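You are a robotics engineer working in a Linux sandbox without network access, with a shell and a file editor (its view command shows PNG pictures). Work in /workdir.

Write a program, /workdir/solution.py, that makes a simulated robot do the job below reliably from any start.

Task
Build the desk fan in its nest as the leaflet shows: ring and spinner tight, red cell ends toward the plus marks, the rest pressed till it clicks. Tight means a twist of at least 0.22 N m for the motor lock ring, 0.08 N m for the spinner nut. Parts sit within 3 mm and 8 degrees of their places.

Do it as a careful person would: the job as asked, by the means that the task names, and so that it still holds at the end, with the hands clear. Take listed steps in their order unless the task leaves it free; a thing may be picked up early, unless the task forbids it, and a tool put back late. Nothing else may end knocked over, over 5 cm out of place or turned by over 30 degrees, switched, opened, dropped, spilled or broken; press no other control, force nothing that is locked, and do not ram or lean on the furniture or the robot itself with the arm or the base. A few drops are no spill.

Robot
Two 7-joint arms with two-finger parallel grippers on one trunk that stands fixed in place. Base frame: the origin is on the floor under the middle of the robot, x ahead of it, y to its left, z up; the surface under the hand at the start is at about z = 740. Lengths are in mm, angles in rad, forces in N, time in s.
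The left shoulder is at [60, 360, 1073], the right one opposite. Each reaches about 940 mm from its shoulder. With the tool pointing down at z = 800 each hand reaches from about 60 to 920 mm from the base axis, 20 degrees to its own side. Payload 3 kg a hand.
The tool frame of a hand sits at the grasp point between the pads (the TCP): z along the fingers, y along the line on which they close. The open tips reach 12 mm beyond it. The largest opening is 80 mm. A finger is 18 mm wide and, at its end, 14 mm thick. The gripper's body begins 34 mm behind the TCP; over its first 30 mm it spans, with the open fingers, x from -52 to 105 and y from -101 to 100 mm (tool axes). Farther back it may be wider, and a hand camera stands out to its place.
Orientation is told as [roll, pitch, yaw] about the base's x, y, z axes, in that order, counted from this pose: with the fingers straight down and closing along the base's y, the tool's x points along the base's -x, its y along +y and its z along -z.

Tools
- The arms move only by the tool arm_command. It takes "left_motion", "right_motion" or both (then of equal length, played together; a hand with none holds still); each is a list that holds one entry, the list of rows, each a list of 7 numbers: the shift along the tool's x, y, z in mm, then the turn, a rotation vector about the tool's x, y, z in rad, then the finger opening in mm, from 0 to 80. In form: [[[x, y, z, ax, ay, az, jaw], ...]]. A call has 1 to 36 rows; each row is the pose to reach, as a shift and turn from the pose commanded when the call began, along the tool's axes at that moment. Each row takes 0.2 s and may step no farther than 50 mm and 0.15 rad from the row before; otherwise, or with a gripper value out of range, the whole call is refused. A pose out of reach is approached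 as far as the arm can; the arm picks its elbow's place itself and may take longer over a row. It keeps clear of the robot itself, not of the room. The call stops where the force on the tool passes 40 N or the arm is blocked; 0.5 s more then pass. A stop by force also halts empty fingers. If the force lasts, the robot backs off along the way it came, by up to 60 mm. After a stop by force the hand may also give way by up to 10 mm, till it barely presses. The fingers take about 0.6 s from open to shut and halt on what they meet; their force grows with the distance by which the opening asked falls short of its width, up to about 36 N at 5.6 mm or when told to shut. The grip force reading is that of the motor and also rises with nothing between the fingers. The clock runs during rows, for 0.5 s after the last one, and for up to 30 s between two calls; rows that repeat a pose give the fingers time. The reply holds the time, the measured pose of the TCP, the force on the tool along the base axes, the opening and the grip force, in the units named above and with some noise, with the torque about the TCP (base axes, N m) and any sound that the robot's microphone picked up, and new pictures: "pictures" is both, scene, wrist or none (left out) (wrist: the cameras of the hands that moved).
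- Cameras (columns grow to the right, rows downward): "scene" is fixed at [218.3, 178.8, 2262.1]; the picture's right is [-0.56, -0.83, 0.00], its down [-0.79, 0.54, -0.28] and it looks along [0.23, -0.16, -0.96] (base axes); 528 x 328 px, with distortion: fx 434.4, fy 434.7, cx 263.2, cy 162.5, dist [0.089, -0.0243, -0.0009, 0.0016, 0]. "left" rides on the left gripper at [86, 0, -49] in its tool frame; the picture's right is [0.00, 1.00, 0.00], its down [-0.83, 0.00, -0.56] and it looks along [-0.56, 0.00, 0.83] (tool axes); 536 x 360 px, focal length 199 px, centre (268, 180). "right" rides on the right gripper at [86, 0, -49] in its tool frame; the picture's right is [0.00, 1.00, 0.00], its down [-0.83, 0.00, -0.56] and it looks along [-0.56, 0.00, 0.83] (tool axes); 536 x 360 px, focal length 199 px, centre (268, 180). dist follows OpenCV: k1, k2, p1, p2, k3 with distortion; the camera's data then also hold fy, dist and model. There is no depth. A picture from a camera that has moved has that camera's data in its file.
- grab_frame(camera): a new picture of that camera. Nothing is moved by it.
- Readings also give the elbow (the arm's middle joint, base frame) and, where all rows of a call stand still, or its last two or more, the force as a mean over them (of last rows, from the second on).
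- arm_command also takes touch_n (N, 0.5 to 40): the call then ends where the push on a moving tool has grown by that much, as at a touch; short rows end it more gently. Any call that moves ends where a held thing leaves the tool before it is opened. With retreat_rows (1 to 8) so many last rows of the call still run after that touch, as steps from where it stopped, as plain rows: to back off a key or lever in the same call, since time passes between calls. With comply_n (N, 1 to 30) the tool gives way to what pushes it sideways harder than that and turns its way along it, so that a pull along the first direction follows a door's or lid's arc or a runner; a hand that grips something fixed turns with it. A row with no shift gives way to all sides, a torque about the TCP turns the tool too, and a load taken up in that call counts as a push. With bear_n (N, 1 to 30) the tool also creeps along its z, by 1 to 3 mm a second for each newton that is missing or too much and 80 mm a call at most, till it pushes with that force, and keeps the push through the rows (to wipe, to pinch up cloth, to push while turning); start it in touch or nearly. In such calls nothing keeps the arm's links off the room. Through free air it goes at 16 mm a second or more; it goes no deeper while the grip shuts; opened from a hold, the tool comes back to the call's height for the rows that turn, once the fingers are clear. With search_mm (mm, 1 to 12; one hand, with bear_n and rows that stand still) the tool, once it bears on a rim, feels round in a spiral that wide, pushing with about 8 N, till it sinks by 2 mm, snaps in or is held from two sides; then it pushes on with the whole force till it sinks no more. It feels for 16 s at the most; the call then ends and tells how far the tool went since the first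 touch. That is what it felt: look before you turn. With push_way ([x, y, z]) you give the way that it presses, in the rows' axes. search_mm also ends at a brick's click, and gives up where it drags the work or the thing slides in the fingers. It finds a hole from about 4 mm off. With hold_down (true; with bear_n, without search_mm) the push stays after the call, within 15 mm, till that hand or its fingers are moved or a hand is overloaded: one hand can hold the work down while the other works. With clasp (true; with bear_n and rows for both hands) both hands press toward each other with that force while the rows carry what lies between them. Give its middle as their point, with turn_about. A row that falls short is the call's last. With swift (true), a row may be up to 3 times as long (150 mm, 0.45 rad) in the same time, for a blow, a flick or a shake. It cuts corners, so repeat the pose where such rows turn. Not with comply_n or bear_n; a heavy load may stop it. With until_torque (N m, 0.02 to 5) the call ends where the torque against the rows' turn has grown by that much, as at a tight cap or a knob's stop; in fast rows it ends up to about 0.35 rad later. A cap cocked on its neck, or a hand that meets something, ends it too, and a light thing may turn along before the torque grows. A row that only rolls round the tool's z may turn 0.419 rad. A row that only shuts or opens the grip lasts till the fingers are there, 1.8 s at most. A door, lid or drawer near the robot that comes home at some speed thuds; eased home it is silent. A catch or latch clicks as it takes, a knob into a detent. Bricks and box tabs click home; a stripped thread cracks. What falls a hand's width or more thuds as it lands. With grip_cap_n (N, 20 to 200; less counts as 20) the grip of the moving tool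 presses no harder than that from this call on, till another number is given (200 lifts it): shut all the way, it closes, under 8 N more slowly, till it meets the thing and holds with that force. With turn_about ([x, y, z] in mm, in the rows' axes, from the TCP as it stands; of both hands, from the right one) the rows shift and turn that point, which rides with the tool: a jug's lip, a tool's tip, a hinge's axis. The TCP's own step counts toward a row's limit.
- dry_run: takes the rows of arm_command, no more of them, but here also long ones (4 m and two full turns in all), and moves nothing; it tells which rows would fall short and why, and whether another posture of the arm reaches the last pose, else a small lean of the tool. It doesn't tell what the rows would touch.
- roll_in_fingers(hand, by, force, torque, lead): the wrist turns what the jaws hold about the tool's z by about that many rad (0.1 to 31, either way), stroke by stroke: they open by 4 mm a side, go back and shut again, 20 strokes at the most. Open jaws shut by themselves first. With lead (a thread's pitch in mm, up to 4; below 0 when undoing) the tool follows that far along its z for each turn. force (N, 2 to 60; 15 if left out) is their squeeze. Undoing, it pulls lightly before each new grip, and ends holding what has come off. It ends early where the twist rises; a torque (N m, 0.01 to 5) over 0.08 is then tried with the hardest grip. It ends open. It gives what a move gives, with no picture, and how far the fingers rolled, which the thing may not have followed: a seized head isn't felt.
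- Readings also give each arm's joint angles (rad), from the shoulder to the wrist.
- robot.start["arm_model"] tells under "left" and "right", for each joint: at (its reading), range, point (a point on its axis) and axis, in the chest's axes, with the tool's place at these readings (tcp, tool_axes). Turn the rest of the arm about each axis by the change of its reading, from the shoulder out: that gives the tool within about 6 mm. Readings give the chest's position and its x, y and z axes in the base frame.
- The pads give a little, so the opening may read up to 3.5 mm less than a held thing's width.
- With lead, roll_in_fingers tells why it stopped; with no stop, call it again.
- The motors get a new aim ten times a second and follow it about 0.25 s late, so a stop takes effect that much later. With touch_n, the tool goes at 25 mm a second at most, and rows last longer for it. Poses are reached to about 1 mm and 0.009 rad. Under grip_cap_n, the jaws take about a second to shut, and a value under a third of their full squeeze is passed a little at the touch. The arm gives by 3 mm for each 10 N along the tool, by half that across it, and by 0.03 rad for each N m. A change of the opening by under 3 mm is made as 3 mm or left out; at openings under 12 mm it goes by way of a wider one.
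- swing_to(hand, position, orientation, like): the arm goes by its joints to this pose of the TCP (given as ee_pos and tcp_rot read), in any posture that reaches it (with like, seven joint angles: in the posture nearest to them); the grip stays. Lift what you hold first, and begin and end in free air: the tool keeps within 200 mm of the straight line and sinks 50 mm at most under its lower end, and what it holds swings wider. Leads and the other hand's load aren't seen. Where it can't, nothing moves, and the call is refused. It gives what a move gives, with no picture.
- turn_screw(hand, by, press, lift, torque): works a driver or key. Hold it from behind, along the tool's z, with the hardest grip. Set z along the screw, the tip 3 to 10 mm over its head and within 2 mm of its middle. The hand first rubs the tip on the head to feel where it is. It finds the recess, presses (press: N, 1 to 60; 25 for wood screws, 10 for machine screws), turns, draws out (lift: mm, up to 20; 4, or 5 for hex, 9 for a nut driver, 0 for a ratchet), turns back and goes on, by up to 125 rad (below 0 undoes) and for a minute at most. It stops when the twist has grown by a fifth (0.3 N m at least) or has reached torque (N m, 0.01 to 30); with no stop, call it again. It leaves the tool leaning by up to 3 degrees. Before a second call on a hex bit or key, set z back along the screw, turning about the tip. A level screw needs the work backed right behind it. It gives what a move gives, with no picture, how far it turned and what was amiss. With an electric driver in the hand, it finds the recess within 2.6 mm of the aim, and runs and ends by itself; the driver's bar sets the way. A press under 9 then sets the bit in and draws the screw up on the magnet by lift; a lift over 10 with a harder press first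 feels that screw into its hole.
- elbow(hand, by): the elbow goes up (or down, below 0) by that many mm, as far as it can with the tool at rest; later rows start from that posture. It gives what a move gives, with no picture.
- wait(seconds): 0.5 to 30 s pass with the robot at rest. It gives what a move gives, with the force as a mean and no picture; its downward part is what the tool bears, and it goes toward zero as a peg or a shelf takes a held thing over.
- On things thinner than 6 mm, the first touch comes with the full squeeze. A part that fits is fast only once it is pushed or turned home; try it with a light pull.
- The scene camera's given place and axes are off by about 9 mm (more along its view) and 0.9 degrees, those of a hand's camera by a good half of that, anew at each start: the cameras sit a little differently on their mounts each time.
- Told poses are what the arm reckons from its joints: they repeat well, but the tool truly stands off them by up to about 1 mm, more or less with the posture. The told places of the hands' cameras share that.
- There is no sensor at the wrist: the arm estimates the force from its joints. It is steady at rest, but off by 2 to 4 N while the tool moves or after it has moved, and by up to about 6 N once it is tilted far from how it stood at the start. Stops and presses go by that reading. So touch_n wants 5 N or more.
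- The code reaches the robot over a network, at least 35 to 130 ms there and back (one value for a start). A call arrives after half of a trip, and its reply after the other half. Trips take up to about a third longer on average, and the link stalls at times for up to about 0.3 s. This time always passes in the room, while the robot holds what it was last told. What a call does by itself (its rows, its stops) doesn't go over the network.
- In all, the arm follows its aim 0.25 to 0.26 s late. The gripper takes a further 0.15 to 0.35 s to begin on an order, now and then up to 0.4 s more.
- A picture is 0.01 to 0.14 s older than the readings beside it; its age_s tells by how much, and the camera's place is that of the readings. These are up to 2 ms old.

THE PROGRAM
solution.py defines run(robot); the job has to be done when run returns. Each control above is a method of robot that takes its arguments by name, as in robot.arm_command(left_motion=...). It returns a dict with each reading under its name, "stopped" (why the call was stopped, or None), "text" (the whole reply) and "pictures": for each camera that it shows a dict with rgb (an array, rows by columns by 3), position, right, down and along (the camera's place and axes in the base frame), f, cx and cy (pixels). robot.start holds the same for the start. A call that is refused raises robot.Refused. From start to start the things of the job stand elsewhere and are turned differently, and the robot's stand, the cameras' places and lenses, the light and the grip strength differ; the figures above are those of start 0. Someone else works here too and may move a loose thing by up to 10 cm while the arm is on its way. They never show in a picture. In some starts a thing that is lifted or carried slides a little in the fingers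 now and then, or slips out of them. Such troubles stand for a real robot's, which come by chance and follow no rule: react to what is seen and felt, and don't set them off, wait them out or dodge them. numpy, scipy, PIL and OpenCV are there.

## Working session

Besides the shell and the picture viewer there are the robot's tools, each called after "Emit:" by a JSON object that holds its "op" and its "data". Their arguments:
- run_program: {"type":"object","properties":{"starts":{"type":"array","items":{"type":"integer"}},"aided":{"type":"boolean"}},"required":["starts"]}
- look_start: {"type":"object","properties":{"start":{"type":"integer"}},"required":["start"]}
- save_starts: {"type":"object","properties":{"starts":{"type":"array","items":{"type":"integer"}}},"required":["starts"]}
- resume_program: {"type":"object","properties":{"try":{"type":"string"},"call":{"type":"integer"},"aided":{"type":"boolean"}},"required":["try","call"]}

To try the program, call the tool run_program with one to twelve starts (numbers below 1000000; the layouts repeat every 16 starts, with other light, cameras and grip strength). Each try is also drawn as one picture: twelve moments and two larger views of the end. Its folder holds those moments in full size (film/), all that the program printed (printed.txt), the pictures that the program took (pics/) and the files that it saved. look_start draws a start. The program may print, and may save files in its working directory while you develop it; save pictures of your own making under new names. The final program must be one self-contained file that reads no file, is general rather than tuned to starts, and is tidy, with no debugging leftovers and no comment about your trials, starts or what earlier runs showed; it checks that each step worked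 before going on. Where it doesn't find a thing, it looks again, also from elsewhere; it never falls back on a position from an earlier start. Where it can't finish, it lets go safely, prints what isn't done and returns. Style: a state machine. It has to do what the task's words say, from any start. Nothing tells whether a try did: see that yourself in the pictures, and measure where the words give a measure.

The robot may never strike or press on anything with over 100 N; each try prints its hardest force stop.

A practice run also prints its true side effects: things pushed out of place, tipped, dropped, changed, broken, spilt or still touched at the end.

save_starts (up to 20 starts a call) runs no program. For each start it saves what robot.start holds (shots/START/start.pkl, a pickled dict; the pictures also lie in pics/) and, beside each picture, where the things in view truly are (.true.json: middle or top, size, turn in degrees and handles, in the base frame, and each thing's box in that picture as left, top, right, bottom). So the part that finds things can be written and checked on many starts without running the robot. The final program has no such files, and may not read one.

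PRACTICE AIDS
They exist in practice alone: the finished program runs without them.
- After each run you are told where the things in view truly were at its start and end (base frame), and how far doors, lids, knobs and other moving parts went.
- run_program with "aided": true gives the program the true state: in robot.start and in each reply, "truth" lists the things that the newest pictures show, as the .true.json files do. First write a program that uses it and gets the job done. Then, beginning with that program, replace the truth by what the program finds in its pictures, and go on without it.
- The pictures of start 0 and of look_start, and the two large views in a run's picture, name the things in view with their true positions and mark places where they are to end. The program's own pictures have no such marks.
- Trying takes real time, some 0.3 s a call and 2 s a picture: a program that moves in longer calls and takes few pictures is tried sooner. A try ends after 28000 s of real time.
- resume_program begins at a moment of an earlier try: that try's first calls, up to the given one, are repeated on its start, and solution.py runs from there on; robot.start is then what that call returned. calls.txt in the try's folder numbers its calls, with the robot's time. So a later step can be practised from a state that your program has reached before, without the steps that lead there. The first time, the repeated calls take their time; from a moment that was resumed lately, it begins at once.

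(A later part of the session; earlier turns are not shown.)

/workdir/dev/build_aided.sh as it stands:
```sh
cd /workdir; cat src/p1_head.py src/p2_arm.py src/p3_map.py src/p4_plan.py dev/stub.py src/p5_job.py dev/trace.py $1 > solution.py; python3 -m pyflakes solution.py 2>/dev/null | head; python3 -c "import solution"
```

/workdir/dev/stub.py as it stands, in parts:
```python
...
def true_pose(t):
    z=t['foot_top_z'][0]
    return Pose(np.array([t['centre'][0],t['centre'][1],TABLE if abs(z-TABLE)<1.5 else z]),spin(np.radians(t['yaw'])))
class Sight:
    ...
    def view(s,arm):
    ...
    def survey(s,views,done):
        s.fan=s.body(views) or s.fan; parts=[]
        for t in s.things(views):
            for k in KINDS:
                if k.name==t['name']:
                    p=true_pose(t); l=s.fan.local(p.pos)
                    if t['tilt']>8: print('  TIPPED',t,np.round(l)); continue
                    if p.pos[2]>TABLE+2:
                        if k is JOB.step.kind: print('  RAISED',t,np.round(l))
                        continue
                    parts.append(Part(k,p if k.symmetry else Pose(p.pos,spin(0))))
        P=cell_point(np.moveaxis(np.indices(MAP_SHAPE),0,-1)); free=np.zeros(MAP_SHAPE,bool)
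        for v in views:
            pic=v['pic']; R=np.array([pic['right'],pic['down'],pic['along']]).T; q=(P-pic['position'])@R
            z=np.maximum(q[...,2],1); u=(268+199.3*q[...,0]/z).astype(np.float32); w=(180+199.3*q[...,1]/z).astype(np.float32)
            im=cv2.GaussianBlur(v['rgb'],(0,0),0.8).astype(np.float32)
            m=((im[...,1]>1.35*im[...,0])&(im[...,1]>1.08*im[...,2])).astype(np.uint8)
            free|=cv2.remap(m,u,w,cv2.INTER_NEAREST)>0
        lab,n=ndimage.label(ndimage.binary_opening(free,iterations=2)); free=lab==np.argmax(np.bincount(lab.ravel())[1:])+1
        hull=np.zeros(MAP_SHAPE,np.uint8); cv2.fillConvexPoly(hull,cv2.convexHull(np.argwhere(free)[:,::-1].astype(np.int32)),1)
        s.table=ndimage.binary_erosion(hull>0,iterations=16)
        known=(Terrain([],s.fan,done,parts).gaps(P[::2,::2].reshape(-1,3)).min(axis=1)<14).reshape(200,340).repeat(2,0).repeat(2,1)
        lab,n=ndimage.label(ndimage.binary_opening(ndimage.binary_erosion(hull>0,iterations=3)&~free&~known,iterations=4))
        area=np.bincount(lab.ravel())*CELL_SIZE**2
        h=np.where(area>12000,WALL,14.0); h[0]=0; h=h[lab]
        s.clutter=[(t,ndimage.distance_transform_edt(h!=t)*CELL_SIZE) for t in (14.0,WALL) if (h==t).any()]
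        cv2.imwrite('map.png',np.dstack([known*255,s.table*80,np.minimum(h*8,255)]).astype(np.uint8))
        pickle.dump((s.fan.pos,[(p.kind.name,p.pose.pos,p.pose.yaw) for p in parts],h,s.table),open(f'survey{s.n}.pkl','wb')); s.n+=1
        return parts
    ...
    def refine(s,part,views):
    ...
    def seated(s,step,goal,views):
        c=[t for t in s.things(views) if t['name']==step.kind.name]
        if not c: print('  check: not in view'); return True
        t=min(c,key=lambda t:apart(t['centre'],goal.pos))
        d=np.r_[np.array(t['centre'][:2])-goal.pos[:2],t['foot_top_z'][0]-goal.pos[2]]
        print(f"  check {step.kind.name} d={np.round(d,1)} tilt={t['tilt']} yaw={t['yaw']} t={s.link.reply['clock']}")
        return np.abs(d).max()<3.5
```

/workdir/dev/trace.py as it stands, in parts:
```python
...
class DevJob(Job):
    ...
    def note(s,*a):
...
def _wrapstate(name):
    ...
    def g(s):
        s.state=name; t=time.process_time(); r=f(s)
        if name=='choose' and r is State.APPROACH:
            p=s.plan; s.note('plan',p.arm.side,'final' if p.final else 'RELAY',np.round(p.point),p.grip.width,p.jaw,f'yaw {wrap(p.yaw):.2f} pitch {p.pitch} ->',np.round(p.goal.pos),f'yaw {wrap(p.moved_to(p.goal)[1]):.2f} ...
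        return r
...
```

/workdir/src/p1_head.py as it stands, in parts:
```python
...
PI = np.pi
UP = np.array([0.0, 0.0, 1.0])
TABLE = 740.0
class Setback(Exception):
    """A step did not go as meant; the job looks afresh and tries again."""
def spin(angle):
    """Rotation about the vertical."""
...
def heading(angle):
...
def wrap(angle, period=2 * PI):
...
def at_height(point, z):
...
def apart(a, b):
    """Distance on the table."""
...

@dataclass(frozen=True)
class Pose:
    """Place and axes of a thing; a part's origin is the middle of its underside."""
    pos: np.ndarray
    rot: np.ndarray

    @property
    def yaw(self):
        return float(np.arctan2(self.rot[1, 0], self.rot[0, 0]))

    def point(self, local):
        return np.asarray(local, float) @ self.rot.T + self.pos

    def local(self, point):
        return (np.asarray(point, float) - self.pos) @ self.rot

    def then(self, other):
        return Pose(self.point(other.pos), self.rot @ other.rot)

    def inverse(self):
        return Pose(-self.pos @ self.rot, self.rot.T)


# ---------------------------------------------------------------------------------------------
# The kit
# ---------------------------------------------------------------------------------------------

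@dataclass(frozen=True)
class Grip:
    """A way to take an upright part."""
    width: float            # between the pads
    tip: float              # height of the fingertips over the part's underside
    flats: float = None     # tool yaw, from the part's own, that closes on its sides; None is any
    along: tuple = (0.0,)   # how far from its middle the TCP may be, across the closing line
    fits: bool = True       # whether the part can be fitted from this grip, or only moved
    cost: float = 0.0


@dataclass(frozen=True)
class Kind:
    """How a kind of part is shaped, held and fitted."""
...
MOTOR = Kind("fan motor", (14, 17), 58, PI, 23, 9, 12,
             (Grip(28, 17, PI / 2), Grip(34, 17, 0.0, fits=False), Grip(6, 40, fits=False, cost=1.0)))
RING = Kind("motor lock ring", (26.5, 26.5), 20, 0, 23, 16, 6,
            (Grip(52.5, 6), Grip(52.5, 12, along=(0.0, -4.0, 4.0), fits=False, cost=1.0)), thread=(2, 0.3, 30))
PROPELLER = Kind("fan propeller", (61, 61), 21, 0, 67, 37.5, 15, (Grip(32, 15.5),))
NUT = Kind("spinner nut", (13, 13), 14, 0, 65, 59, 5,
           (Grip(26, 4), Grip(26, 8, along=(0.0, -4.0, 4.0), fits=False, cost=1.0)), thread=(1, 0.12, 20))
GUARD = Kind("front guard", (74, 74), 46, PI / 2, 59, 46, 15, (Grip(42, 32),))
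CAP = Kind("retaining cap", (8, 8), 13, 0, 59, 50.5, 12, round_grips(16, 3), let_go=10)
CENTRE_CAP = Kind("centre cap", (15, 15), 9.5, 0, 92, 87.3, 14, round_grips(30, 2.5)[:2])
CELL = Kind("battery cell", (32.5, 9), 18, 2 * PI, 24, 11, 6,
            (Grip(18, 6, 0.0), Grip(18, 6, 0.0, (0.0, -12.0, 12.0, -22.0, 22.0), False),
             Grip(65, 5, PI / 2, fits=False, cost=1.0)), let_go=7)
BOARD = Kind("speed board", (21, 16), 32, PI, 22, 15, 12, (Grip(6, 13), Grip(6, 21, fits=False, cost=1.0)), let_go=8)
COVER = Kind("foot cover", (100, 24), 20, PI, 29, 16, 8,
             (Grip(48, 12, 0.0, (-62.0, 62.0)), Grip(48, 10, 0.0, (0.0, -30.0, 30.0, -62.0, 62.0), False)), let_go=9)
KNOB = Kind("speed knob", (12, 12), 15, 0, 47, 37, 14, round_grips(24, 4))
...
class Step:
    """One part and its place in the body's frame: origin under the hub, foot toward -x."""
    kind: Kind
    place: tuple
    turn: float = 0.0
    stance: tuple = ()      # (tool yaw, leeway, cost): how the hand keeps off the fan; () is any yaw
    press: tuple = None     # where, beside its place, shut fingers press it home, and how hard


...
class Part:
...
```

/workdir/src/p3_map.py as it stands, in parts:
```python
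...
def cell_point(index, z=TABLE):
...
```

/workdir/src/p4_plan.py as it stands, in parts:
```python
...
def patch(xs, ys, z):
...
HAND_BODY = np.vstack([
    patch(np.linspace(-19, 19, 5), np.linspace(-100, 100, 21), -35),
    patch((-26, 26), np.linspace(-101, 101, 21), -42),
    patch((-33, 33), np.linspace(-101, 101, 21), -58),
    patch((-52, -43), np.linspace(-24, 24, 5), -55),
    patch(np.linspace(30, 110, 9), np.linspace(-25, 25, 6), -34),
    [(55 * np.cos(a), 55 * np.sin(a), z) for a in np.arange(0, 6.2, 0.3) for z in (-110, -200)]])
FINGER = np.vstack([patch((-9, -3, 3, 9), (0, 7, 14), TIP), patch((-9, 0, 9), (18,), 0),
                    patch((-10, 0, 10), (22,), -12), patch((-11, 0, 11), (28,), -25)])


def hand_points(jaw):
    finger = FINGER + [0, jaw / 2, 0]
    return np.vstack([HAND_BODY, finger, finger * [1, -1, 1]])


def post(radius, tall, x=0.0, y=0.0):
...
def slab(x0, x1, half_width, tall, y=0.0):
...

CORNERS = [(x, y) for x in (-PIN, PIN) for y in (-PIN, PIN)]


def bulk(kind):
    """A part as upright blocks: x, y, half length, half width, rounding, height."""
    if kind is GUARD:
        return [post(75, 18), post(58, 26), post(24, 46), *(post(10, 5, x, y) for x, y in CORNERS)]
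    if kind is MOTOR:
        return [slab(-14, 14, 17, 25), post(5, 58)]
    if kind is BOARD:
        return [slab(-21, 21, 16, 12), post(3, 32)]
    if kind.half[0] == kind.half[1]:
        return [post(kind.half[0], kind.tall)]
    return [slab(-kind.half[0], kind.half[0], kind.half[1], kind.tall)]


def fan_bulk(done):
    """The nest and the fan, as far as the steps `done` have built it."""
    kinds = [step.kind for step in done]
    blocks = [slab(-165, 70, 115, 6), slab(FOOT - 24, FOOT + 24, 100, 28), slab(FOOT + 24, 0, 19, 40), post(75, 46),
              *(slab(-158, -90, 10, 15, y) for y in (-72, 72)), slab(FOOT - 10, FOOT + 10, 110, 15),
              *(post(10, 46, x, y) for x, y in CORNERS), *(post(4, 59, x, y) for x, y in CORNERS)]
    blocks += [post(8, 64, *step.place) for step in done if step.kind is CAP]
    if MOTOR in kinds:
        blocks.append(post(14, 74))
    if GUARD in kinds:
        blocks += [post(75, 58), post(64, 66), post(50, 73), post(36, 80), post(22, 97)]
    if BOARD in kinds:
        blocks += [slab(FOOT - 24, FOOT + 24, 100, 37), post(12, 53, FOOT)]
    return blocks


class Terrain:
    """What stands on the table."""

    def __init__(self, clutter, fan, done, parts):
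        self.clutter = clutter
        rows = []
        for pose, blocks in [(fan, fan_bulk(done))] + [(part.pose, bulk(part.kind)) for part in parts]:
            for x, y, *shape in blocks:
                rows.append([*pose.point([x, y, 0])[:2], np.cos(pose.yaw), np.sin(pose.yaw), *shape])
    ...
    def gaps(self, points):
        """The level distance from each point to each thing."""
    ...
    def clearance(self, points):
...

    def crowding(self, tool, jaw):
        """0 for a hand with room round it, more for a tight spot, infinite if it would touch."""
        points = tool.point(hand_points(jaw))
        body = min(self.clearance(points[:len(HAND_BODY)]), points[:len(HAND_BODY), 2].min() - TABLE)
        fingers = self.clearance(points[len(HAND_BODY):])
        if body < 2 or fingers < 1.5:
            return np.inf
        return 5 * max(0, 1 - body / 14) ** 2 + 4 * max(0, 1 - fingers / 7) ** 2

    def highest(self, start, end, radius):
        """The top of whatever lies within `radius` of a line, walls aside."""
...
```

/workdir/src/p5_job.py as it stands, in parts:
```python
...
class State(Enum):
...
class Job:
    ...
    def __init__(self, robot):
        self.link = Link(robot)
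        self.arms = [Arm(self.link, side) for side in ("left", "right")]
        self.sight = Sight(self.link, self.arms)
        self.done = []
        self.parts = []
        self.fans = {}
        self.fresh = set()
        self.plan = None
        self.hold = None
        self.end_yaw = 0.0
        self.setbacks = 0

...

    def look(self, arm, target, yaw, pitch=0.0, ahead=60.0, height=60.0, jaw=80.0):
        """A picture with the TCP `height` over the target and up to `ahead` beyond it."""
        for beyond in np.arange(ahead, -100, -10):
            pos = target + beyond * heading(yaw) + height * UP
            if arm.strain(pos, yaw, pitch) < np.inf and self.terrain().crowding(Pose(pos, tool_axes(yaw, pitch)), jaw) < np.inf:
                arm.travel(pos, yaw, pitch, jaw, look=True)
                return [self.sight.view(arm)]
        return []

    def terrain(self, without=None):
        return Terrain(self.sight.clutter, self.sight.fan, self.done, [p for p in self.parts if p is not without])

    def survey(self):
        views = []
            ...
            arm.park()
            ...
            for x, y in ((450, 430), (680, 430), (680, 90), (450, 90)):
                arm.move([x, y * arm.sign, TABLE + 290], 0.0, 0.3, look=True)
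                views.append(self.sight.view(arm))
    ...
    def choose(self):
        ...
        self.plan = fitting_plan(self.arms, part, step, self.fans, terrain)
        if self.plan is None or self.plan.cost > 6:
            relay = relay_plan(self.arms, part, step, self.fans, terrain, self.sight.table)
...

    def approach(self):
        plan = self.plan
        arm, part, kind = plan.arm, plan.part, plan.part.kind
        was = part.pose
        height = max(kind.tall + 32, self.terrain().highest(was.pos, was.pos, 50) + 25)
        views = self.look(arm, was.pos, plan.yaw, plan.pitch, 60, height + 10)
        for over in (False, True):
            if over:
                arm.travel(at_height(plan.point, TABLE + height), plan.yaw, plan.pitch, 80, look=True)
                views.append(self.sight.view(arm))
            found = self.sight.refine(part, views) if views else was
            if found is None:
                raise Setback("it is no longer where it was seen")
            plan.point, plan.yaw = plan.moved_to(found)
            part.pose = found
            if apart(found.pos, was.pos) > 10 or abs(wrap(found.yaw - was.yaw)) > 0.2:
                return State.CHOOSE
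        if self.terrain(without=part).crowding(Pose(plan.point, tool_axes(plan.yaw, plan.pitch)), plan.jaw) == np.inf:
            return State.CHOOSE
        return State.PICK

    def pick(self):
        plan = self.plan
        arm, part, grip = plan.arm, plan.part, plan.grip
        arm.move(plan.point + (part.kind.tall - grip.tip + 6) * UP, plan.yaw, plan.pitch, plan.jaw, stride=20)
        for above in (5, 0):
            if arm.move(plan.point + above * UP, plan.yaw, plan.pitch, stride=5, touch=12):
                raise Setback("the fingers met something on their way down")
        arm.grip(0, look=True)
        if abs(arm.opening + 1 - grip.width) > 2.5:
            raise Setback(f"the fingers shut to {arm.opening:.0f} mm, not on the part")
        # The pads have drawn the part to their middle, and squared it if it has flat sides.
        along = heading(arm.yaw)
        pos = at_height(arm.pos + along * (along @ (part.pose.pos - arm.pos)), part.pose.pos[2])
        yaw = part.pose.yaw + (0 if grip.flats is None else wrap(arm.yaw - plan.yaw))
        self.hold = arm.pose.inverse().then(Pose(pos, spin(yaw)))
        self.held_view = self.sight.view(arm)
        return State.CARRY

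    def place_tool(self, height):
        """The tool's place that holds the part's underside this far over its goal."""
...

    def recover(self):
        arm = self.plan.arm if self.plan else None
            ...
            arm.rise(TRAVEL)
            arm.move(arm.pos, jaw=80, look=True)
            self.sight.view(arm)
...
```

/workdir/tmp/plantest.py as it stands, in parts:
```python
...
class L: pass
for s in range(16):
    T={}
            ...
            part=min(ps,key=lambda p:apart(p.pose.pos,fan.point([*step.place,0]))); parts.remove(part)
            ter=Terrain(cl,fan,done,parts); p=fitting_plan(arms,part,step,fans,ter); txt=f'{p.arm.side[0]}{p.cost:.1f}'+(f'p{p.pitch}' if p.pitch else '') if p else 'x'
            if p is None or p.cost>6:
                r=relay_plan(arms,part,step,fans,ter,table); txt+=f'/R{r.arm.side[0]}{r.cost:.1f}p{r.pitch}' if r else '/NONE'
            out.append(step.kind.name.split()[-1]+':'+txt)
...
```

View /workdir/tmp/a.png

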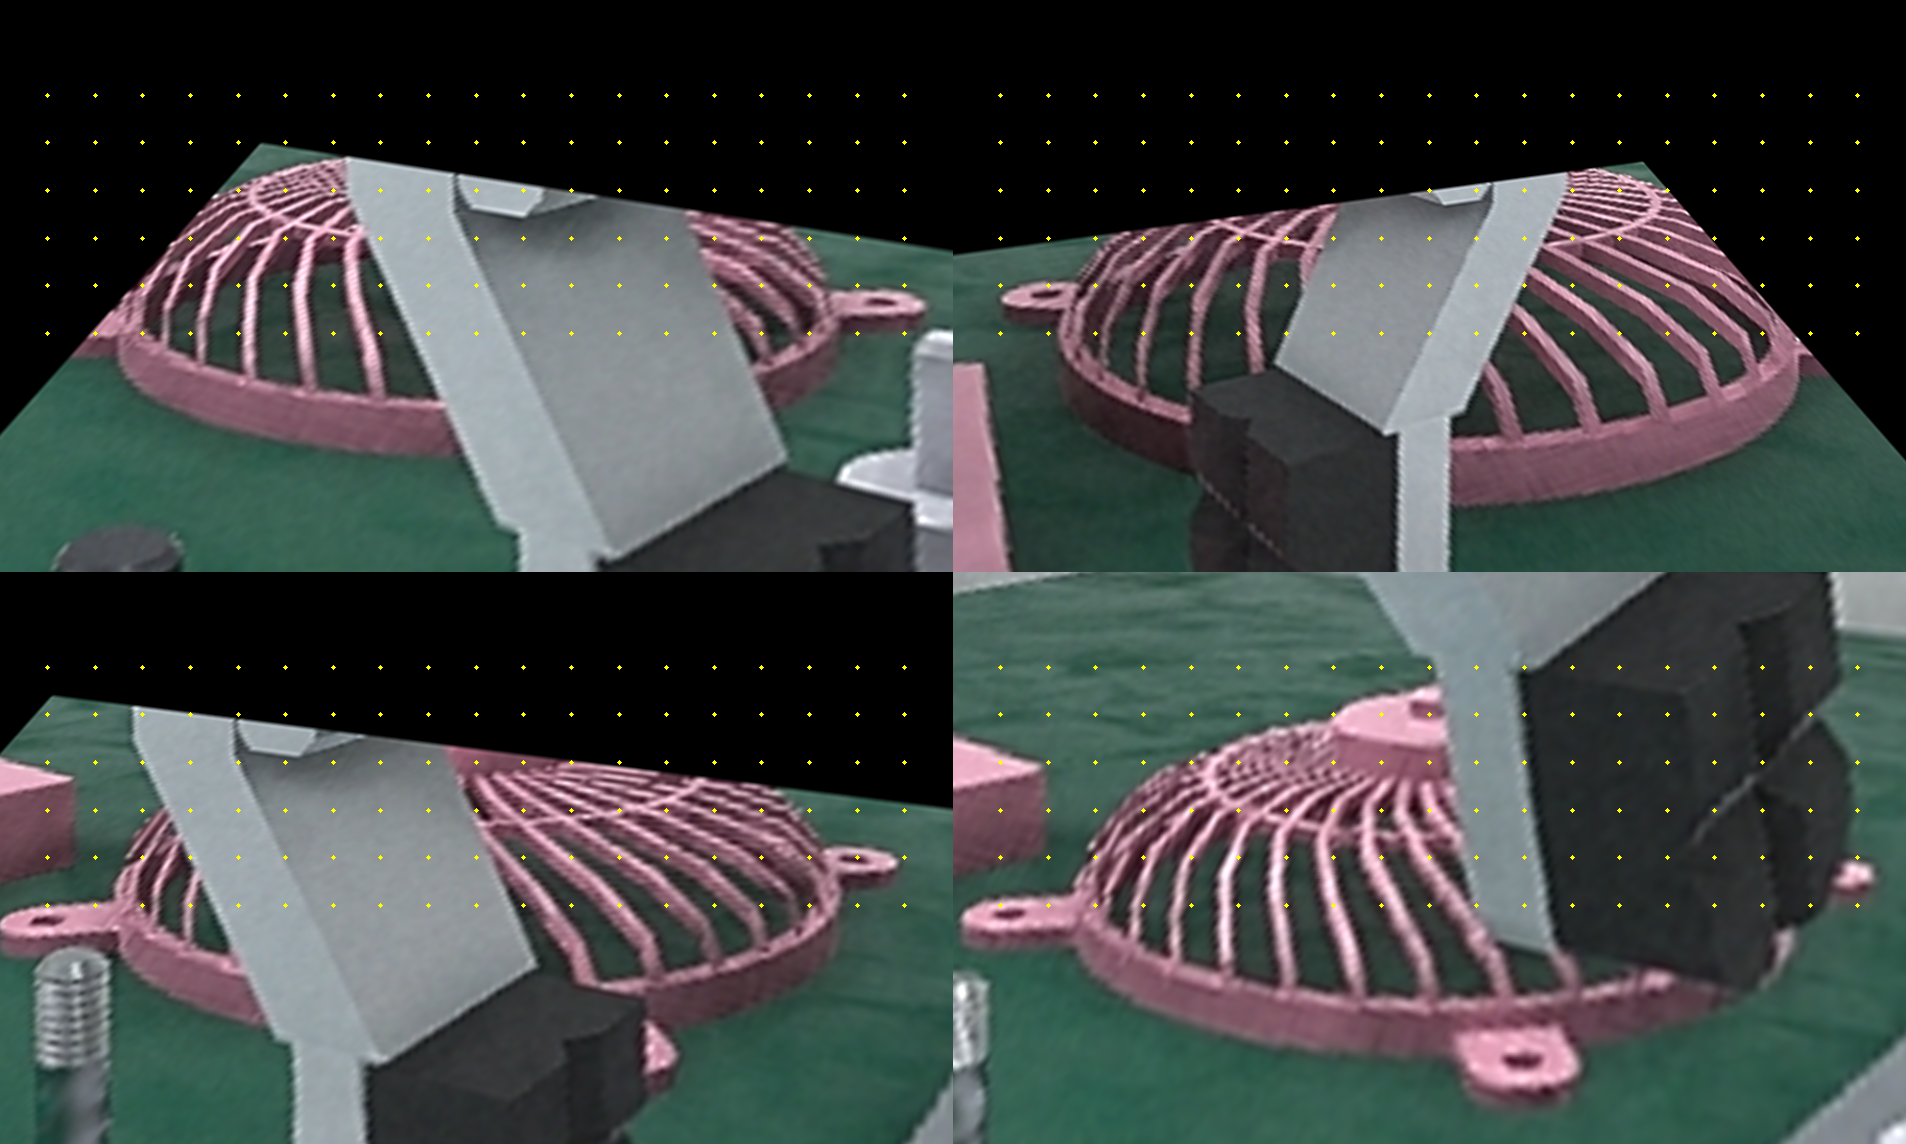

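```bash
cd /workdir; cat > src/p2_arm.py <<'E'
# ---------------------------------------------------------------------------------------------
# The arms
# ---------------------------------------------------------------------------------------------

TOOL_DOWN = np.diag([-1.0, 1.0, -1.0])
TIP = 12.0                  # the fingertips reach so far beyond the TCP
TRAVEL = TABLE + 150        # an empty hand passes over everything on the table at this height


def tool_at(pos, yaw, pitch=0.0):
    """A tool pose; a positive pitch raises the camera's side of the hand."""
    c, s = np.cos(pitch), np.sin(pitch)
    return Pose(np.asarray(pos, float), spin(yaw) @ np.array([[c, 0, s], [0, 1, 0], [-s, 0, c]]) @ TOOL_DOWN)


def tool_yaw(tool):
    return float(np.arctan2(-tool.rot[0, 1], tool.rot[1, 1]))


def tool_pitch(tool):
    return float(np.arctan2(tool.rot[2, 0], -tool.rot[2, 2]))


class Link:
    """The robot and its latest reply."""

    def __init__(self, robot):
        self.robot = robot
        self.reply = robot.start
        self.clicks = 0

    def call(self, control, **arguments):
        try:
            self.reply = getattr(self.robot, control)(**arguments)
        except self.robot.Refused as refusal:
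            raise Setback(f"{control} was refused: {refusal}") from None
        heard = str(self.reply.get("heard", ""))
        self.clicks += "snap" in heard or "click" in heard
        return self.reply["stopped"] or ""


class Arm:
    def __init__(self, link, side):
        self.link, self.side = link, side
        self.sign = 1 if side == "left" else -1
        self.shoulder = np.add(link.reply["chest position"], link.reply["arm_model"][side]["point"][0])
        self.aim = self.pose    # the pose that was last commanded, as far as it is known
        self.jaw = 80.0
        self.parked = False

    def reading(self, name):
        return np.array(self.link.reply[f"{self.side}_{name}"], float)

    @property
    def pose(self):
        return Pose(self.pos, Rotation.from_euler("xyz", self.reading("tcp_rot")).as_matrix() @ TOOL_DOWN)

    @property
    def pos(self):
        return self.reading("ee_pos")

    @property
    def opening(self):
        return float(self.reading("grip_width"))

    def azimuth(self, pos):
        return np.arctan2(pos[1] - self.shoulder[1], pos[0] - self.shoulder[0])

    def wrist_turn(self, tool):
        """How far the last joint stands from the middle of its range."""
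        return wrap(tool_yaw(tool) - self.azimuth(tool.pos) + self.sign * PI / 4)

    def strain(self, tool):
        """0 for an easy pose, more toward the arm's limits, infinite beyond them."""
        axis = tool.rot[:, 2]
        to_shoulder = self.shoulder - (tool.pos - 207 * axis)
        along = to_shoulder @ axis
        stretch = np.hypot(along, np.linalg.norm(to_shoulder - along * axis) - 88)
        turn = abs(self.wrist_turn(tool))
        if not 250 < stretch < 708 or turn > 2.6:
            return np.inf
        return max(0, stretch - 680) / 15 + max(0, 290 - stretch) / 20 + 2 * max(0, turn - 2.0)

    def path(self, goal, stride):
        """Poses from the aim to the goal, eased in and out, turning the way that the wrist allows."""
        start = self.aim
        turn = self.wrist_turn(goal) - self.wrist_turn(start) + self.azimuth(goal.pos) - self.azimuth(start.pos)
        lean = Rotation.from_matrix(start.rot.T @ spin(-turn) @ goal.rot).as_rotvec()
        need = max(np.linalg.norm(goal.pos - start.pos) / stride, (abs(turn) + np.linalg.norm(lean)) / 0.14)
        count = max(1, int(np.ceil(need)))
        pace = np.ones(count) if count < 3 else np.r_[0.35, 0.7, np.ones(count - 2), 0.7, 0.35]
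        return [Pose(start.pos + (goal.pos - start.pos) * share,
                     spin(turn * share) @ start.rot @ Rotation.from_rotvec(lean * share).as_matrix())
                for share in np.cumsum(pace) / pace.sum()]

    def call(self, control, **arguments):
        self.parked = False
        stopped = self.link.call(control, **arguments)
        if stopped or control != "arm_command":
            self.aim = self.pose
        if "left the tool" in stopped:
            raise Setback("the part slipped out of the fingers")
        return stopped

    def play(self, poses, look=False, **options):
        steps = [self.aim.inverse().then(pose) for pose in poses]
        rows = [[*map(float, np.r_[step.pos, Rotation.from_matrix(step.rot).as_rotvec()]), float(self.jaw)]
                for step in steps]
        if look:
            options["pictures"] = "wrist"
        stopped = self.call("arm_command", **{f"{self.side}_motion": [rows]}, **options)
        if not stopped:
            # Friction leaves the arm a little off its aim, so a small gap is only partly believed.
            aim, pose = poses[-1], self.pose
            gap, twist = pose.pos - aim.pos, Rotation.from_matrix(aim.rot.T @ pose.rot).as_rotvec()
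            trust = 1.0 if np.linalg.norm(gap) > 2 or np.linalg.norm(twist) > 0.02 else self.TRUST
            self.aim = Pose(aim.pos + trust * gap, aim.rot @ Rotation.from_rotvec(trust * twist).as_matrix())
        return stopped

    TRUST = 0.3

    def move(self, goal, jaw=None, stride=45.0, look=False, touch=None):
        """Moves in a straight line; with `touch`, tells whether it ended at one."""
        if jaw is not None:
            self.jaw = min(jaw, 80.0)
        options = {"touch_n": touch} if touch else {}
        for _ in range(6):
            poses = self.path(goal, stride)
            count = min(len(poses), 34 if np.trace(self.aim.rot.T @ goal.rot) > 1 and len(poses) > 60 or touch else 20)
            last = count == len(poses)
            stopped = self.play(poses[:count] + poses[-1:] * (look and last), look and last, **options)
            if stopped and not touch:
                raise Setback(f"the {self.side} hand was stopped: {stopped}")
            if stopped or last:
                return bool(stopped)
        raise Setback(f"the {self.side} hand does not get where it should")

    def lift(self, by, stride=25.0):
        self.move(self.aim.raised(by), stride=stride)

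    def rise(self, z, stride=45.0):
        if self.aim.pos[2] < z - 1:
            self.lift(z - self.aim.pos[2], stride)

    def travel(self, goal, jaw=None, look=False):
        """Takes the empty hand to a pose by way of free air."""
        if apart(goal.pos, self.pos) > 90 or np.trace(self.aim.rot.T @ goal.rot) < 2.9:
            self.rise(TRAVEL)
            if goal.pos[2] < TRAVEL - 5:
                self.move(goal.raised(TRAVEL - goal.pos[2]), jaw)
        self.move(goal, jaw, look=look)

    def grip(self, jaw, look=False):
        self.jaw = min(jaw, 80.0)
        self.play([self.aim] * 3, look)

    def bear(self, force, rows=6, **options):
        """Pushes straight down with this force."""
        way = [float(v) for v in -UP @ self.aim.rot]
        stopped = self.play([self.aim] * rows, bear_n=force, push_way=way, **options)
        self.aim = self.aim.raised(self.pos[2] - self.aim.pos[2])
        return stopped

    def park(self):
        if not self.parked:
            self.rise(TRAVEL + 40)
            self.move(tool_at([400, 560 * self.sign, TABLE + 310], 0.0), jaw=80)
            self.parked = True


E
python3 - <<'E'
s=open('src/p2_arm.py').read()
s=s.replace("            count = min(len(poses), 34 if np.trace(self.aim.rot.T @ goal.rot) > 1 and len(poses) > 60 or touch else 20)\n",
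"            count = min(len(poses), 20 if abs(self.wrist_turn(goal) - self.wrist_turn(self.aim)) > 1.6 else 35)\n")
open('src/p2_arm.py','w').write(s)

s=open('src/p1_head.py').read()
s=s.replace('''    def inverse(self):
        return Pose(-self.pos @ self.rot, self.rot.T)
''','''    def inverse(self):
        return Pose(-self.pos @ self.rot, self.rot.T)

    def raised(self, by):
        return Pose(self.pos + by * UP, self.rot)

    def turned(self, rotation, about):
        """The pose after a turn, given as a rotation vector, about a point."""
        rot = Rotation.from_rotvec(rotation).as_matrix()
        return Pose(about + rot @ (self.pos - about), rot @ self.rot)
''')
a=s.index("    stance: tuple"); b=s.index("KINDS =")
s=s[:a]+'''    press: tuple = None     # where, beside its middle, shut fingers press it home, and how hard
    lean: float = 0.0       # the hand turns it so far about its own length, to keep off the guard


FOOT = -124.0
PIN = 61.5
CORNERS = ((PIN, PIN), (PIN, -PIN), (-PIN, PIN), (-PIN, -PIN))
STEPS = (
    Step(MOTOR, (0, 0), PI / 2),
    Step(RING, (0, 0)),
    Step(PROPELLER, (0, 0)),
    Step(NUT, (0, 0)),
    Step(GUARD, (0, 0)),
    *(Step(CAP, corner, press=(0, 14)) for corner in CORNERS),
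    Step(CENTRE_CAP, (0, 0), press=(0, 18)),
    Step(CELL, (FOOT, -59), -PI / 2, (0, 22), 0.14),
    Step(CELL, (FOOT, 59), -PI / 2, (0, 22), 0.14),
    Step(BOARD, (FOOT, 0), PI / 2, (0, 30)),
    Step(COVER, (FOOT, 0), PI / 2, (22, 30)),
    Step(KNOB, (FOOT, 0), 0.0, (0, 25)),
)
'''+s[b:]
s=s.replace("(Grip(48, 12, 0.0, (-62.0, 62.0)), Grip(48, 10, 0.0, (0.0, -30.0, 30.0, -62.0, 62.0), False)), let_go=9)","(Grip(48, 13, 0.0, (-68.0, 68.0)), Grip(48, 10, 0.0, (0.0, -30.0, 30.0, -62.0, 62.0), False)), let_go=7)")
open('src/p1_head.py','w').write(s)

s=open('src/p4_plan.py').read()
s=s.replace('''CORNERS = [(x, y) for x in (-PIN, PIN) for y in (-PIN, PIN)]
''','''DOME = ((74.5, 8), (72, 14), (69, 18), (64, 22), (56, 26), (47, 30), (35, 33), (21.5, 40), (4, 46))
''')
s=s.replace("[post(75, 18), post(58, 26), post(24, 46), *(post(10, 5, x, y) for x, y in CORNERS)]","[*(post(*ring) for ring in DOME), *(post(10, 4, x, y) for x, y in CORNERS)]")
a=s.index("    blocks = [slab(-165"); b=s.index("class Terrain")
s=s[:a]+'''    blocks = [slab(-165, 70, 115, 6), slab(FOOT - 24, FOOT + 24, 100, 16), slab(FOOT - 12, FOOT + 12, 12, 26, -88),
              slab(FOOT - 12, FOOT + 12, 12, 26, 88), slab(FOOT + 25, 0, 19, 40), post(74.5, 46),
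              *(slab(-158, -90, 10, 15, y) for y in (-72, 72)), slab(FOOT - 10, FOOT + 10, 110, 15),
              *(post(10, 46, x, y) for x, y in CORNERS), *(post(3.5, 59, x, y) for x, y in CORNERS)]
    for step in done:
        if step.kind is GUARD:
            blocks += [(*block[:5], block[5] + GUARD.seat) for block in bulk(GUARD)]
        elif step.kind is CELL:
            blocks.append(slab(FOOT - 9, FOOT + 9, 32.5, CELL.seat + CELL.tall, step.place[1]))
        elif step.kind is COVER:
            blocks.append(slab(FOOT - 24, FOOT + 24, 100, COVER.seat + COVER.tall))
        else:
            radius = 3 if step.kind in (MOTOR, BOARD) else step.kind.half[0]
            blocks.append(post(radius, step.kind.seat + step.kind.tall, *step.place))
    return blocks


'''+s[b:]
s=s.replace('''    def crowding(self, tool, jaw):
        """0 for a hand with room round it, more for a tight spot, infinite if it would touch."""
        points = tool.point(hand_points(jaw))
        body = min(self.clearance(points[:len(HAND_BODY)]), points[:len(HAND_BODY), 2].min() - TABLE)
        fingers = self.clearance(points[len(HAND_BODY):])
''','''    def crowding(self, tool, jaw=None):
        """0 for a hand with room round it, more for a tight spot, infinite if it would touch."""
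        points = tool.point(HAND_BODY)
        body = min(self.clearance(points), points[:, 2].min() - TABLE)
        fingers = np.inf if jaw is None else self.clearance(tool.point(finger_points(jaw)))
''')
s=s.replace('''def hand_points(jaw):
    finger = FINGER + [0, jaw / 2, 0]
    return np.vstack([HAND_BODY, finger, finger * [1, -1, 1]])''','''def finger_points(jaw):
    finger = FINGER + [0, jaw / 2, 0]
    return np.vstack([finger, finger * [1, -1, 1]])''')
s=s.replace("patch((-9, 0, 9), (18,), 0),\n                    patch((-10, 0, 10), (22,), -12), patch((-11, 0, 11), (28,), -25)])","patch((-9, 0, 9), (15,), -4),\n                    patch((-10, 0, 10), (20,), -14), patch((-11, 0, 11), (26,), -25)])")
a=s.index("@dataclass\nclass Plan")
s=s[:a]+'''@dataclass
class Plan:
    """How a hand takes a part, and where it puts it: in its place, or down for another grip."""
    arm: Arm
    part: Part
    grip: Grip
    tool: Pose
    jaw: float
    cost: float
    goal: Pose = None
    final: bool = True

    def moved_to(self, pose):
        """The tool's pose with the part at this one."""
        return pose.then(self.part.pose.inverse().then(self.tool))


PITCHES = (0.0, -0.13, 0.13, -0.24, 0.26, 0.45, 0.65)
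TURNS = wrap(np.arange(24) * PI / 12)


def effort(arm, tool):
    """The strain of coming down to a pose."""
    return arm.strain(tool) + arm.strain(tool.raised(50))


def picks(arms, part, terrain, fitting):
    """The ways in which an upright part can be taken, easiest first."""
    found = []
    for grip in part.kind.grips:
        if fitting and not grip.fits:
            continue
        yaws = part.pose.yaw + (TURNS if grip.flats is None else grip.flats + np.array([0, PI]))
        for pitch in PITCHES if not fitting else PITCHES[:5] if part.kind is CAP else PITCHES[:1]:
            lift = grip.tip + TIP * np.cos(pitch) + 9 * abs(np.sin(pitch))
            for yaw, along in ((yaw, along) for yaw in yaws for along in grip.along):
                tool = tool_at(part.pose.pos + lift * UP + along * heading(yaw), yaw, pitch)
                efforts = [effort(arm, tool) for arm in arms]
                if min(efforts) == np.inf:
                    continue
                jaw = min(80.0, grip.width + 16)
                crowding = terrain.crowding(tool, jaw)
                if crowding > 0:
                    crowding, jaw = min((crowding, jaw), (terrain.crowding(tool, grip.width + 8) + 0.5, grip.width + 8))
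                cost = crowding + grip.cost + 8 * abs(pitch) + abs(along) / 60
                found += [Plan(arm, part, grip, tool, jaw, cost + extra)
                          for arm, extra in zip(arms, efforts) if cost + extra < np.inf]
    return sorted(found, key=lambda plan: plan.cost)


def place_of(step, fan, turn=0.0):
    return fan.then(Pose(np.array([*step.place, step.kind.seat]), spin(step.turn + turn)))


def stance_cost(plan, step, tool, terrain):
    """How well a tool pose suits a step."""
    cost = effort(plan.arm, tool) + (1.0 if step.kind.thread else 0.2) * abs(plan.arm.wrist_turn(tool))
    if cost == np.inf:
        return cost
    if step.place == (0, 0):
        return cost + terrain.crowding(tool)
    return cost + 0.5 * terrain.crowding(tool.raised(6 if step.lean else 0), plan.grip.width + step.kind.let_go)


def fitting_plan(arms, part, step, fans, terrain):
    """The easiest way to take the part straight to its place, or None."""
    kind, best, stances = part.kind, None, {}
    turns = np.arange(0, 2 * PI - 0.01, kind.symmetry) if kind.symmetry else TURNS
    for pick in picks(arms, part, terrain, fitting=True):
        if best and pick.cost > best.cost:
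            break
        arm, fan = pick.arm, fans[pick.arm]
        for turn in turns:
            goal = place_of(step, fan, turn)
            goal = goal.turned(-step.lean * fan.rot[:, 1], goal.pos + kind.tall / 2 * UP)
            end = pick.moved_to(goal)
            key = (arm, *np.round(end.rot[:, 0], 2), *np.round(end.pos / 3))
            if key not in stances:
                stances[key] = stance_cost(pick, step, end, terrain)
            cost = pick.cost + stances[key] + 0.15 * abs(arm.wrist_turn(end) - arm.wrist_turn(pick.tool))
            if cost < (best.cost if best else np.inf):
                best = replace(pick, goal=goal, cost=cost)
    return best


def free_spots(arms, part, terrain, table):
    """Places on the table with room for the part and the hand, best first."""
    spots = cell_point(np.argwhere(table[::8, ::8]) * 8)
    room = terrain.gaps(spots).min(axis=1) - np.hypot(*part.kind.half)
    ranked = []
    for spot, spare in zip(spots[room > 15], room[room > 15]):
        strain = min(arm.strain(tool_at(spot + 20 * UP, arm.azimuth(spot))) for arm in arms)
        if strain < np.inf:
            ranked.append((strain + apart(spot, part.pose.pos) / 400 + max(0, 90 - spare) / 30, spot))
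    return sorted(ranked, key=lambda entry: entry[0])


def relay_plan(arms, part, step, fans, terrain, table):
    """A way to move the part to a free spot from where it can be taken to its place, or None."""
    kind = part.kind
    options = picks(arms, part, terrain, fitting=False)
    options = [pick for arm in arms for pick in [pick for pick in options if pick.arm is arm][:6]]
    places = {arm: place_of(step, fans[arm]).pos + 25 * UP for arm in arms}
    fitters = [arm for arm in arms if arm.strain(tool_at(places[arm], arm.azimuth(places[arm]))) < 2] or arms
    best, tried = None, 0
    for spot_cost, spot in free_spots(fitters, part, terrain, table):
        if not options or tried == 30 or best and (tried >= 4 or spot_cost > best.cost):
            break
        ways = []
        for pick, turn in ((pick, turn) for pick in options for turn in TURNS[::2]):
            goal = Pose(spot, spin(part.pose.yaw + turn))
            end = pick.moved_to(goal)
            cost = pick.cost + spot_cost + effort(pick.arm, end) + 0.15 * abs(turn)
            if cost < np.inf:
                cost += terrain.crowding(end, min(80.0, pick.grip.width + 16))
                ways.append(replace(pick, goal=goal, cost=cost, final=False))
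        onward = {}
        for way in sorted(ways, key=lambda way: way.cost):
            if way.cost >= (best.cost if best else np.inf):
                break
            key = round(way.goal.yaw, 2) if kind.symmetry else 0
            if key not in onward:
                onward[key] = fitting_plan(fitters, Part(kind, way.goal), step, fans, terrain)
                if onward[key] and way.cost + onward[key].cost < (best.cost if best else np.inf):
                    best = replace(way, cost=way.cost + onward[key].cost)
        tried += bool(onward)
    return best


'''
open('src/p4_plan.py','w').write(s)

s=open('src/p5_job.py').read()
a=s.index("    def look(self"); b=s.index("    def terrain(")
s=s[:a]+'''    def look(self, arm, target, yaw, pitch=0.0, ahead=60.0, height=60.0):
        """A picture with the TCP `height` over the target and up to `ahead` beyond it."""
        terrain = self.terrain()
        for beyond in np.arange(ahead, -100, -10):
            tool = tool_at(target + beyond * heading(yaw) + height * UP, yaw, pitch)
            if arm.strain(tool) + terrain.crowding(tool, 80) < 4:
                arm.travel(tool, 80, look=True)
                return [self.sight.view(arm)]
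        return []

'''+s[b:]
s=s.replace("arm.move([x, y * arm.sign, TABLE + 290], 0.0, 0.3, look=True)","arm.move(tool_at([x, y * arm.sign, TABLE + 290], 0.0, 0.3), look=True)")
s=s.replace("self.plan.cost > 6:","self.plan.cost > 7:")
s=s.replace("        self.end_yaw = 0.0\n","")
a=s.index("    def approach(self"); b=s.index("    def recover(")
s=s[:a]+'''    def approach(self):
        plan = self.plan
        arm, part = plan.arm, plan.part
        was = part.pose
        height = max(part.kind.tall + 32, self.terrain().highest(was.pos, was.pos, 60) + 25)
        views = self.look(arm, was.pos, tool_yaw(plan.tool), tool_pitch(plan.tool), 60, height + 10)
        for over in (False, True):
            if over:
                arm.travel(plan.tool.raised(TABLE + height - plan.tool.pos[2]), 80, look=True)
                views.append(self.sight.view(arm))
            found = self.sight.refine(part, views) if views else was
            if found is None:
                raise Setback("it is no longer where it was seen")
            plan.tool = plan.moved_to(found)
            part.pose = found
            if apart(found.pos, was.pos) > 10 or abs(wrap(found.yaw - was.yaw)) > 0.2:
                return State.CHOOSE
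        return State.PICK if self.terrain(without=part).crowding(plan.tool, plan.jaw) < np.inf else State.CHOOSE

    def pick(self):
        plan = self.plan
        arm, part, grip = plan.arm, plan.part, plan.grip
        arm.move(plan.tool.raised(part.kind.tall - grip.tip + 6), plan.jaw, stride=20)
        for above in (5, 0):
            if arm.move(plan.tool.raised(above), stride=5, touch=12):
                raise Setback("the fingers met something on their way down")
        arm.grip(0, look=True)
        if abs(arm.opening + 1 - grip.width) > 2.5:
            raise Setback(f"the fingers shut to {arm.opening:.0f} mm, not on the part")
        # The pads have drawn the part to their middle, and squared it if it has flat sides.
        tool = arm.pose
        along = heading(tool_yaw(tool))
        pos = at_height(tool.pos + along * (along @ (part.pose.pos - tool.pos)), part.pose.pos[2])
        turn = 0 if grip.flats is None else tool_yaw(tool) - tool_yaw(plan.tool)
        self.hold = tool.inverse().then(Pose(pos, spin(turn) @ part.pose.rot))
        self.held_view = self.sight.view(arm)
        return State.CARRY

    def lower(self, height, **how):
        """Brings the held part this far over its goal."""
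        return self.plan.arm.move(self.plan.goal.raised(height).then(self.hold.inverse()), **how)

    def height(self):
        """How far the held part is over its goal."""
        return self.plan.arm.pose.point(self.hold.pos)[2] - self.plan.goal.pos[2]

    def carry(self):
        plan = self.plan
        arm, part, kind = plan.arm, plan.part, plan.part.kind
        start = arm.pose.point(self.hold.pos)
        terrain = self.terrain(without=part)
        hand = arm.pose.point(HAND_BODY)[:, 2].min() - start[2]
        clear = max(terrain.highest(start, plan.goal.pos, np.hypot(*kind.half) + 25) + 12,
                    terrain.highest(start, plan.goal.pos, 125) + 18 - hand, 15)
        arm.lift(TABLE + clear - start[2], stride=20)
        self.lower(TABLE + clear - plan.goal.pos[2], stride=35)
        return State.INSERT if plan.final else State.SET_DOWN

    def let_go(self, wider):
        arm = self.plan.arm
        arm.grip(self.plan.grip.width + wider)
        self.hold = None
        arm.lift(30, stride=12)

    def set_down(self):
        self.lower(6, stride=15)
        self.lower(-2, stride=2, touch=6)
        self.let_go(16)
        self.plan.part.pose = self.plan.goal
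        return State.CHOOSE

    def insert(self):
        plan = self.plan
        arm, kind = plan.arm, plan.part.kind
        rim = kind.meet - kind.seat
        self.lower(rim + 14, stride=15)
        self.lower(rim + 7, stride=5, look=True)
        self.sight.view(arm)
        self.link.clicks = 0
        self.lower(rim + 2.5, stride=5)
        if kind.thread:
            arm.bear(kind.force, rows=10)
            return State.SCREW
        self.lower(7 if kind is CELL else 0, stride=2.5, touch=7)
        arm.bear(min(kind.force, 8))
        if self.height() > max(rim - 3, 3) and kind is not CELL:
            arm.bear(8, search_mm=4)
        if kind.force > 8:
            arm.bear(kind.force, rows=8)
        if self.height() > (8 if kind is CELL else 3):
            raise Setback(f"it stands {self.height():.0f} mm too high")
        self.let_go(kind.let_go)
        return State.PRESS if self.step.press and not self.link.clicks else State.CHECK

    def screw(self):
        plan = self.plan
        arm, kind = plan.arm, plan.part.kind
        lead, torque, squeeze = kind.thread
        centre = plan.goal.then(self.hold.inverse())
        self.hold = None
        stops = 0
        for _ in range(10):
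            stopped = arm.call("roll_in_fingers", hand=arm.side, by=3 * PI, force=squeeze, torque=torque, lead=lead)
            arm.jaw = plan.grip.width + 13
            if "twist" in stopped:
                stops += 1
            elif stopped:
                raise Setback(stopped)
            if stops == 2:
                break
            arm.move(centre.raised(arm.pos[2] - centre.pos[2]))
        else:
            raise Setback("it does not get tight")
        arm.lift(30, stride=12)
        self.fresh.clear()
        return State.CHECK

    def press(self):
        plan, step = self.plan, self.step
        arm, kind = plan.arm, step.kind
        beside, force = step.press
        fan = self.fans[arm]
        top = fan.point([step.place[0], step.place[1] + beside, kind.seat + kind.tall + TIP])
        tool = tool_at(top, fan.yaw) if step.place[0] == FOOT else Pose(top, arm.aim.rot)
        arm.travel(tool.raised(22), jaw=0)
        arm.move(tool.raised(9), stride=7)
        arm.bear(8, rows=10)
        arm.bear(force, rows=8)
        high = arm.pos[2] - top[2]
        arm.lift(30, stride=12)
        if abs(high) > 2.5:
            raise Setback(f"pressed, it stands {high:.1f} mm off its height")
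        return State.CHECK

    def check(self):
        plan, step = self.plan, self.step
        arm = plan.arm
        top = max(step.kind.seat + step.kind.tall, 70 if GUARD not in [s.kind for s in self.done] else 90)
        yaw = self.fans[arm].yaw if step.place[0] == FOOT else tool_yaw(arm.aim)
        views = self.look(arm, at_height(plan.goal.pos, TABLE), yaw, tool_pitch(plan.tool), 30, top + 35)
        self.parts.remove(plan.part)
        if not self.sight.seated(step, place_of(step, self.fans[arm]), views):
            raise Setback("it is not in its place")
        self.done.append(step)
        self.setbacks = 0
        self.plan = None
        if step.kind is CENTRE_CAP:
            self.fresh.clear()
        return State.FINISH if len(self.done) == len(STEPS) else State.CHOOSE

'''+s[b:]
s=s.replace("arm.move(arm.pos, jaw=80, look=True)","arm.move(arm.aim, jaw=80, look=True)")
open('src/p5_job.py','w').write(s)

s=open('dev/trace.py').read()
s=s.replace("np.round(p.point)","np.round(p.tool.pos)").replace("{wrap(p.yaw):.2f} pitch {p.pitch}","{tool_yaw(p.tool):.2f} pitch {tool_pitch(p.tool):.2f}").replace("wrap(p.moved_to(p.goal)[1])","tool_yaw(p.moved_to(p.goal))")
open('dev/trace.py','w').write(s)
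s=open('dev/stub.py').read()
s=s.replace("    return Pose(np.array([t['centre'][0],t['centre'][1],TABLE if abs(z-TABLE)<1.5 else z]),spin(np.radians(t['yaw'])))",
"    R=spin(np.radians(t['yaw']))\n    return Pose(np.array([t['centre'][0],t['centre'][1],TABLE if abs(z-TABLE)<1.5 else z])-(R@[3.5,0.3,0] if 'propeller' in t['name'] else 0),R)")
s=s.replace("d=np.r_[np.array(t['centre'][:2])-goal.pos[:2],t['foot_top_z'][0]-goal.pos[2]]","d=true_pose(t).pos-goal.pos")
s=s.replace("""        print(f"  check {step.kind.name} d=""","""        JOB.note(f"  check {step.kind.name} d=""")
s=s.replace("if t['tilt']>8: print('  TIPPED',t,np.round(l)); continue","if t['tilt']>8 and k is not CELL: print('  TIPPED',t['name'],t['centre'],t['tilt'],np.round(l)); continue")
s=s.replace("print('  RAISED',t,np.round(l))","print('  RAISED',t['name'],t['centre'],t['tilt'],np.round(l))")
open('dev/stub.py','w').write(s)
s=open('tmp/plantest.py').read()
s=s.replace("(f'p{p.pitch}' if p.pitch else '')","(f'p{tool_pitch(p.tool):.2f}' if abs(tool_pitch(p.tool))>.01 else '')").replace("p{r.pitch}","p{tool_pitch(r.tool):.2f}").replace("p.cost>6","p.cost>7").replace("for s in range(16)","for s in (0,1,2,8,9,13,15)")
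open('tmp/plantest.py','w').write(s)
E
sh dev/build_aided.sh; python3 tmp/plantest.py
```

```text
0 [685.  30.] 1.5s motor:r0.4 ring:l3.8 propeller:r0.0 nut:r0.0 guard:l0.1 cap:l0.5 cap:r0.5 cap:l2.3 cap:l1.0 cap:l0.0 cell:r1.0 cell:r0.9 board:r0.7 cover:l3.2 knob:l0.4
1 [635. 130.] 2.8s motor:x/Rr7.2p-0.24 ring:x/Rr9.5p-0.24 propeller:r0.0 nut:r0.1 guard:l0.0 cap:l0.5 cap:r0.6 cap:l0.3 cap:l1.0 cap:l0.0 cell:x/Rr2.4p0.00 cell:r0.9 board:l0.5 cover:l3.1 knob:l1.8
2 [635.  80.] 1.1s motor:r0.4 ring:l3.8 propeller:r0.0 nut:l0.1 guard:l0.1 cap:l0.5 cap:r0.5 cap:l0.3 cap:l0.6 cell:r0.9 cell:r1.1 board:r0.7 cover:l3.2 knob:l0.4
8 [635. 130.] 1.3s motor:l0.3 ring:r3.9 propeller:r0.1 nut:r0.1 guard:l0.1 cap:l0.6 cap:l0.8 cap:l0.3 cap:l1.7 cap:l0.5 cell:r1.1 cell:r1.0 board:l0.5 cover:l3.1 knob:l0.6
9 [535. 130.] 1.5s motor:r0.5 ring:r3.7 propeller:l0.0 nut:l0.1 guard:l0.1 cap:l0.5 cap:r0.5 cap:l0.6 cap:l3.2p0.26 cap:r0.1 cell:x/Rl4.5p0.13 cell:l1.4 board:r0.5 cover:l3.1 knob:r0.5
13 [735.  80.] 5.7s motor:l0.3 ring:x/Rr6.4p0.00 propeller:x/Rl7.8p0.65 nut:l0.1 guard:l0.1 cap:l0.7 cap:l4.8p0.26 cap:l0.4 cap:r0.4 cap:l0.0 cell:r3.0 cell:r0.9 board:x/Rr4.7p-0.24 cover:l3.3 knob:l0.4
15 [685.  30.] 3.3s motor:l0.3 ring:r3.7 propeller:r0.0 nut:r0.1 guard:l0.0 cap:l2.4p-0.13 cap:r0.5 cap:l0.3 cap:r0.4 cap:l0.0 cell:r1.1 cell:r0.9 board:x/Rr2.9p-0.24 cover:l3.1 knob:r0.5
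```

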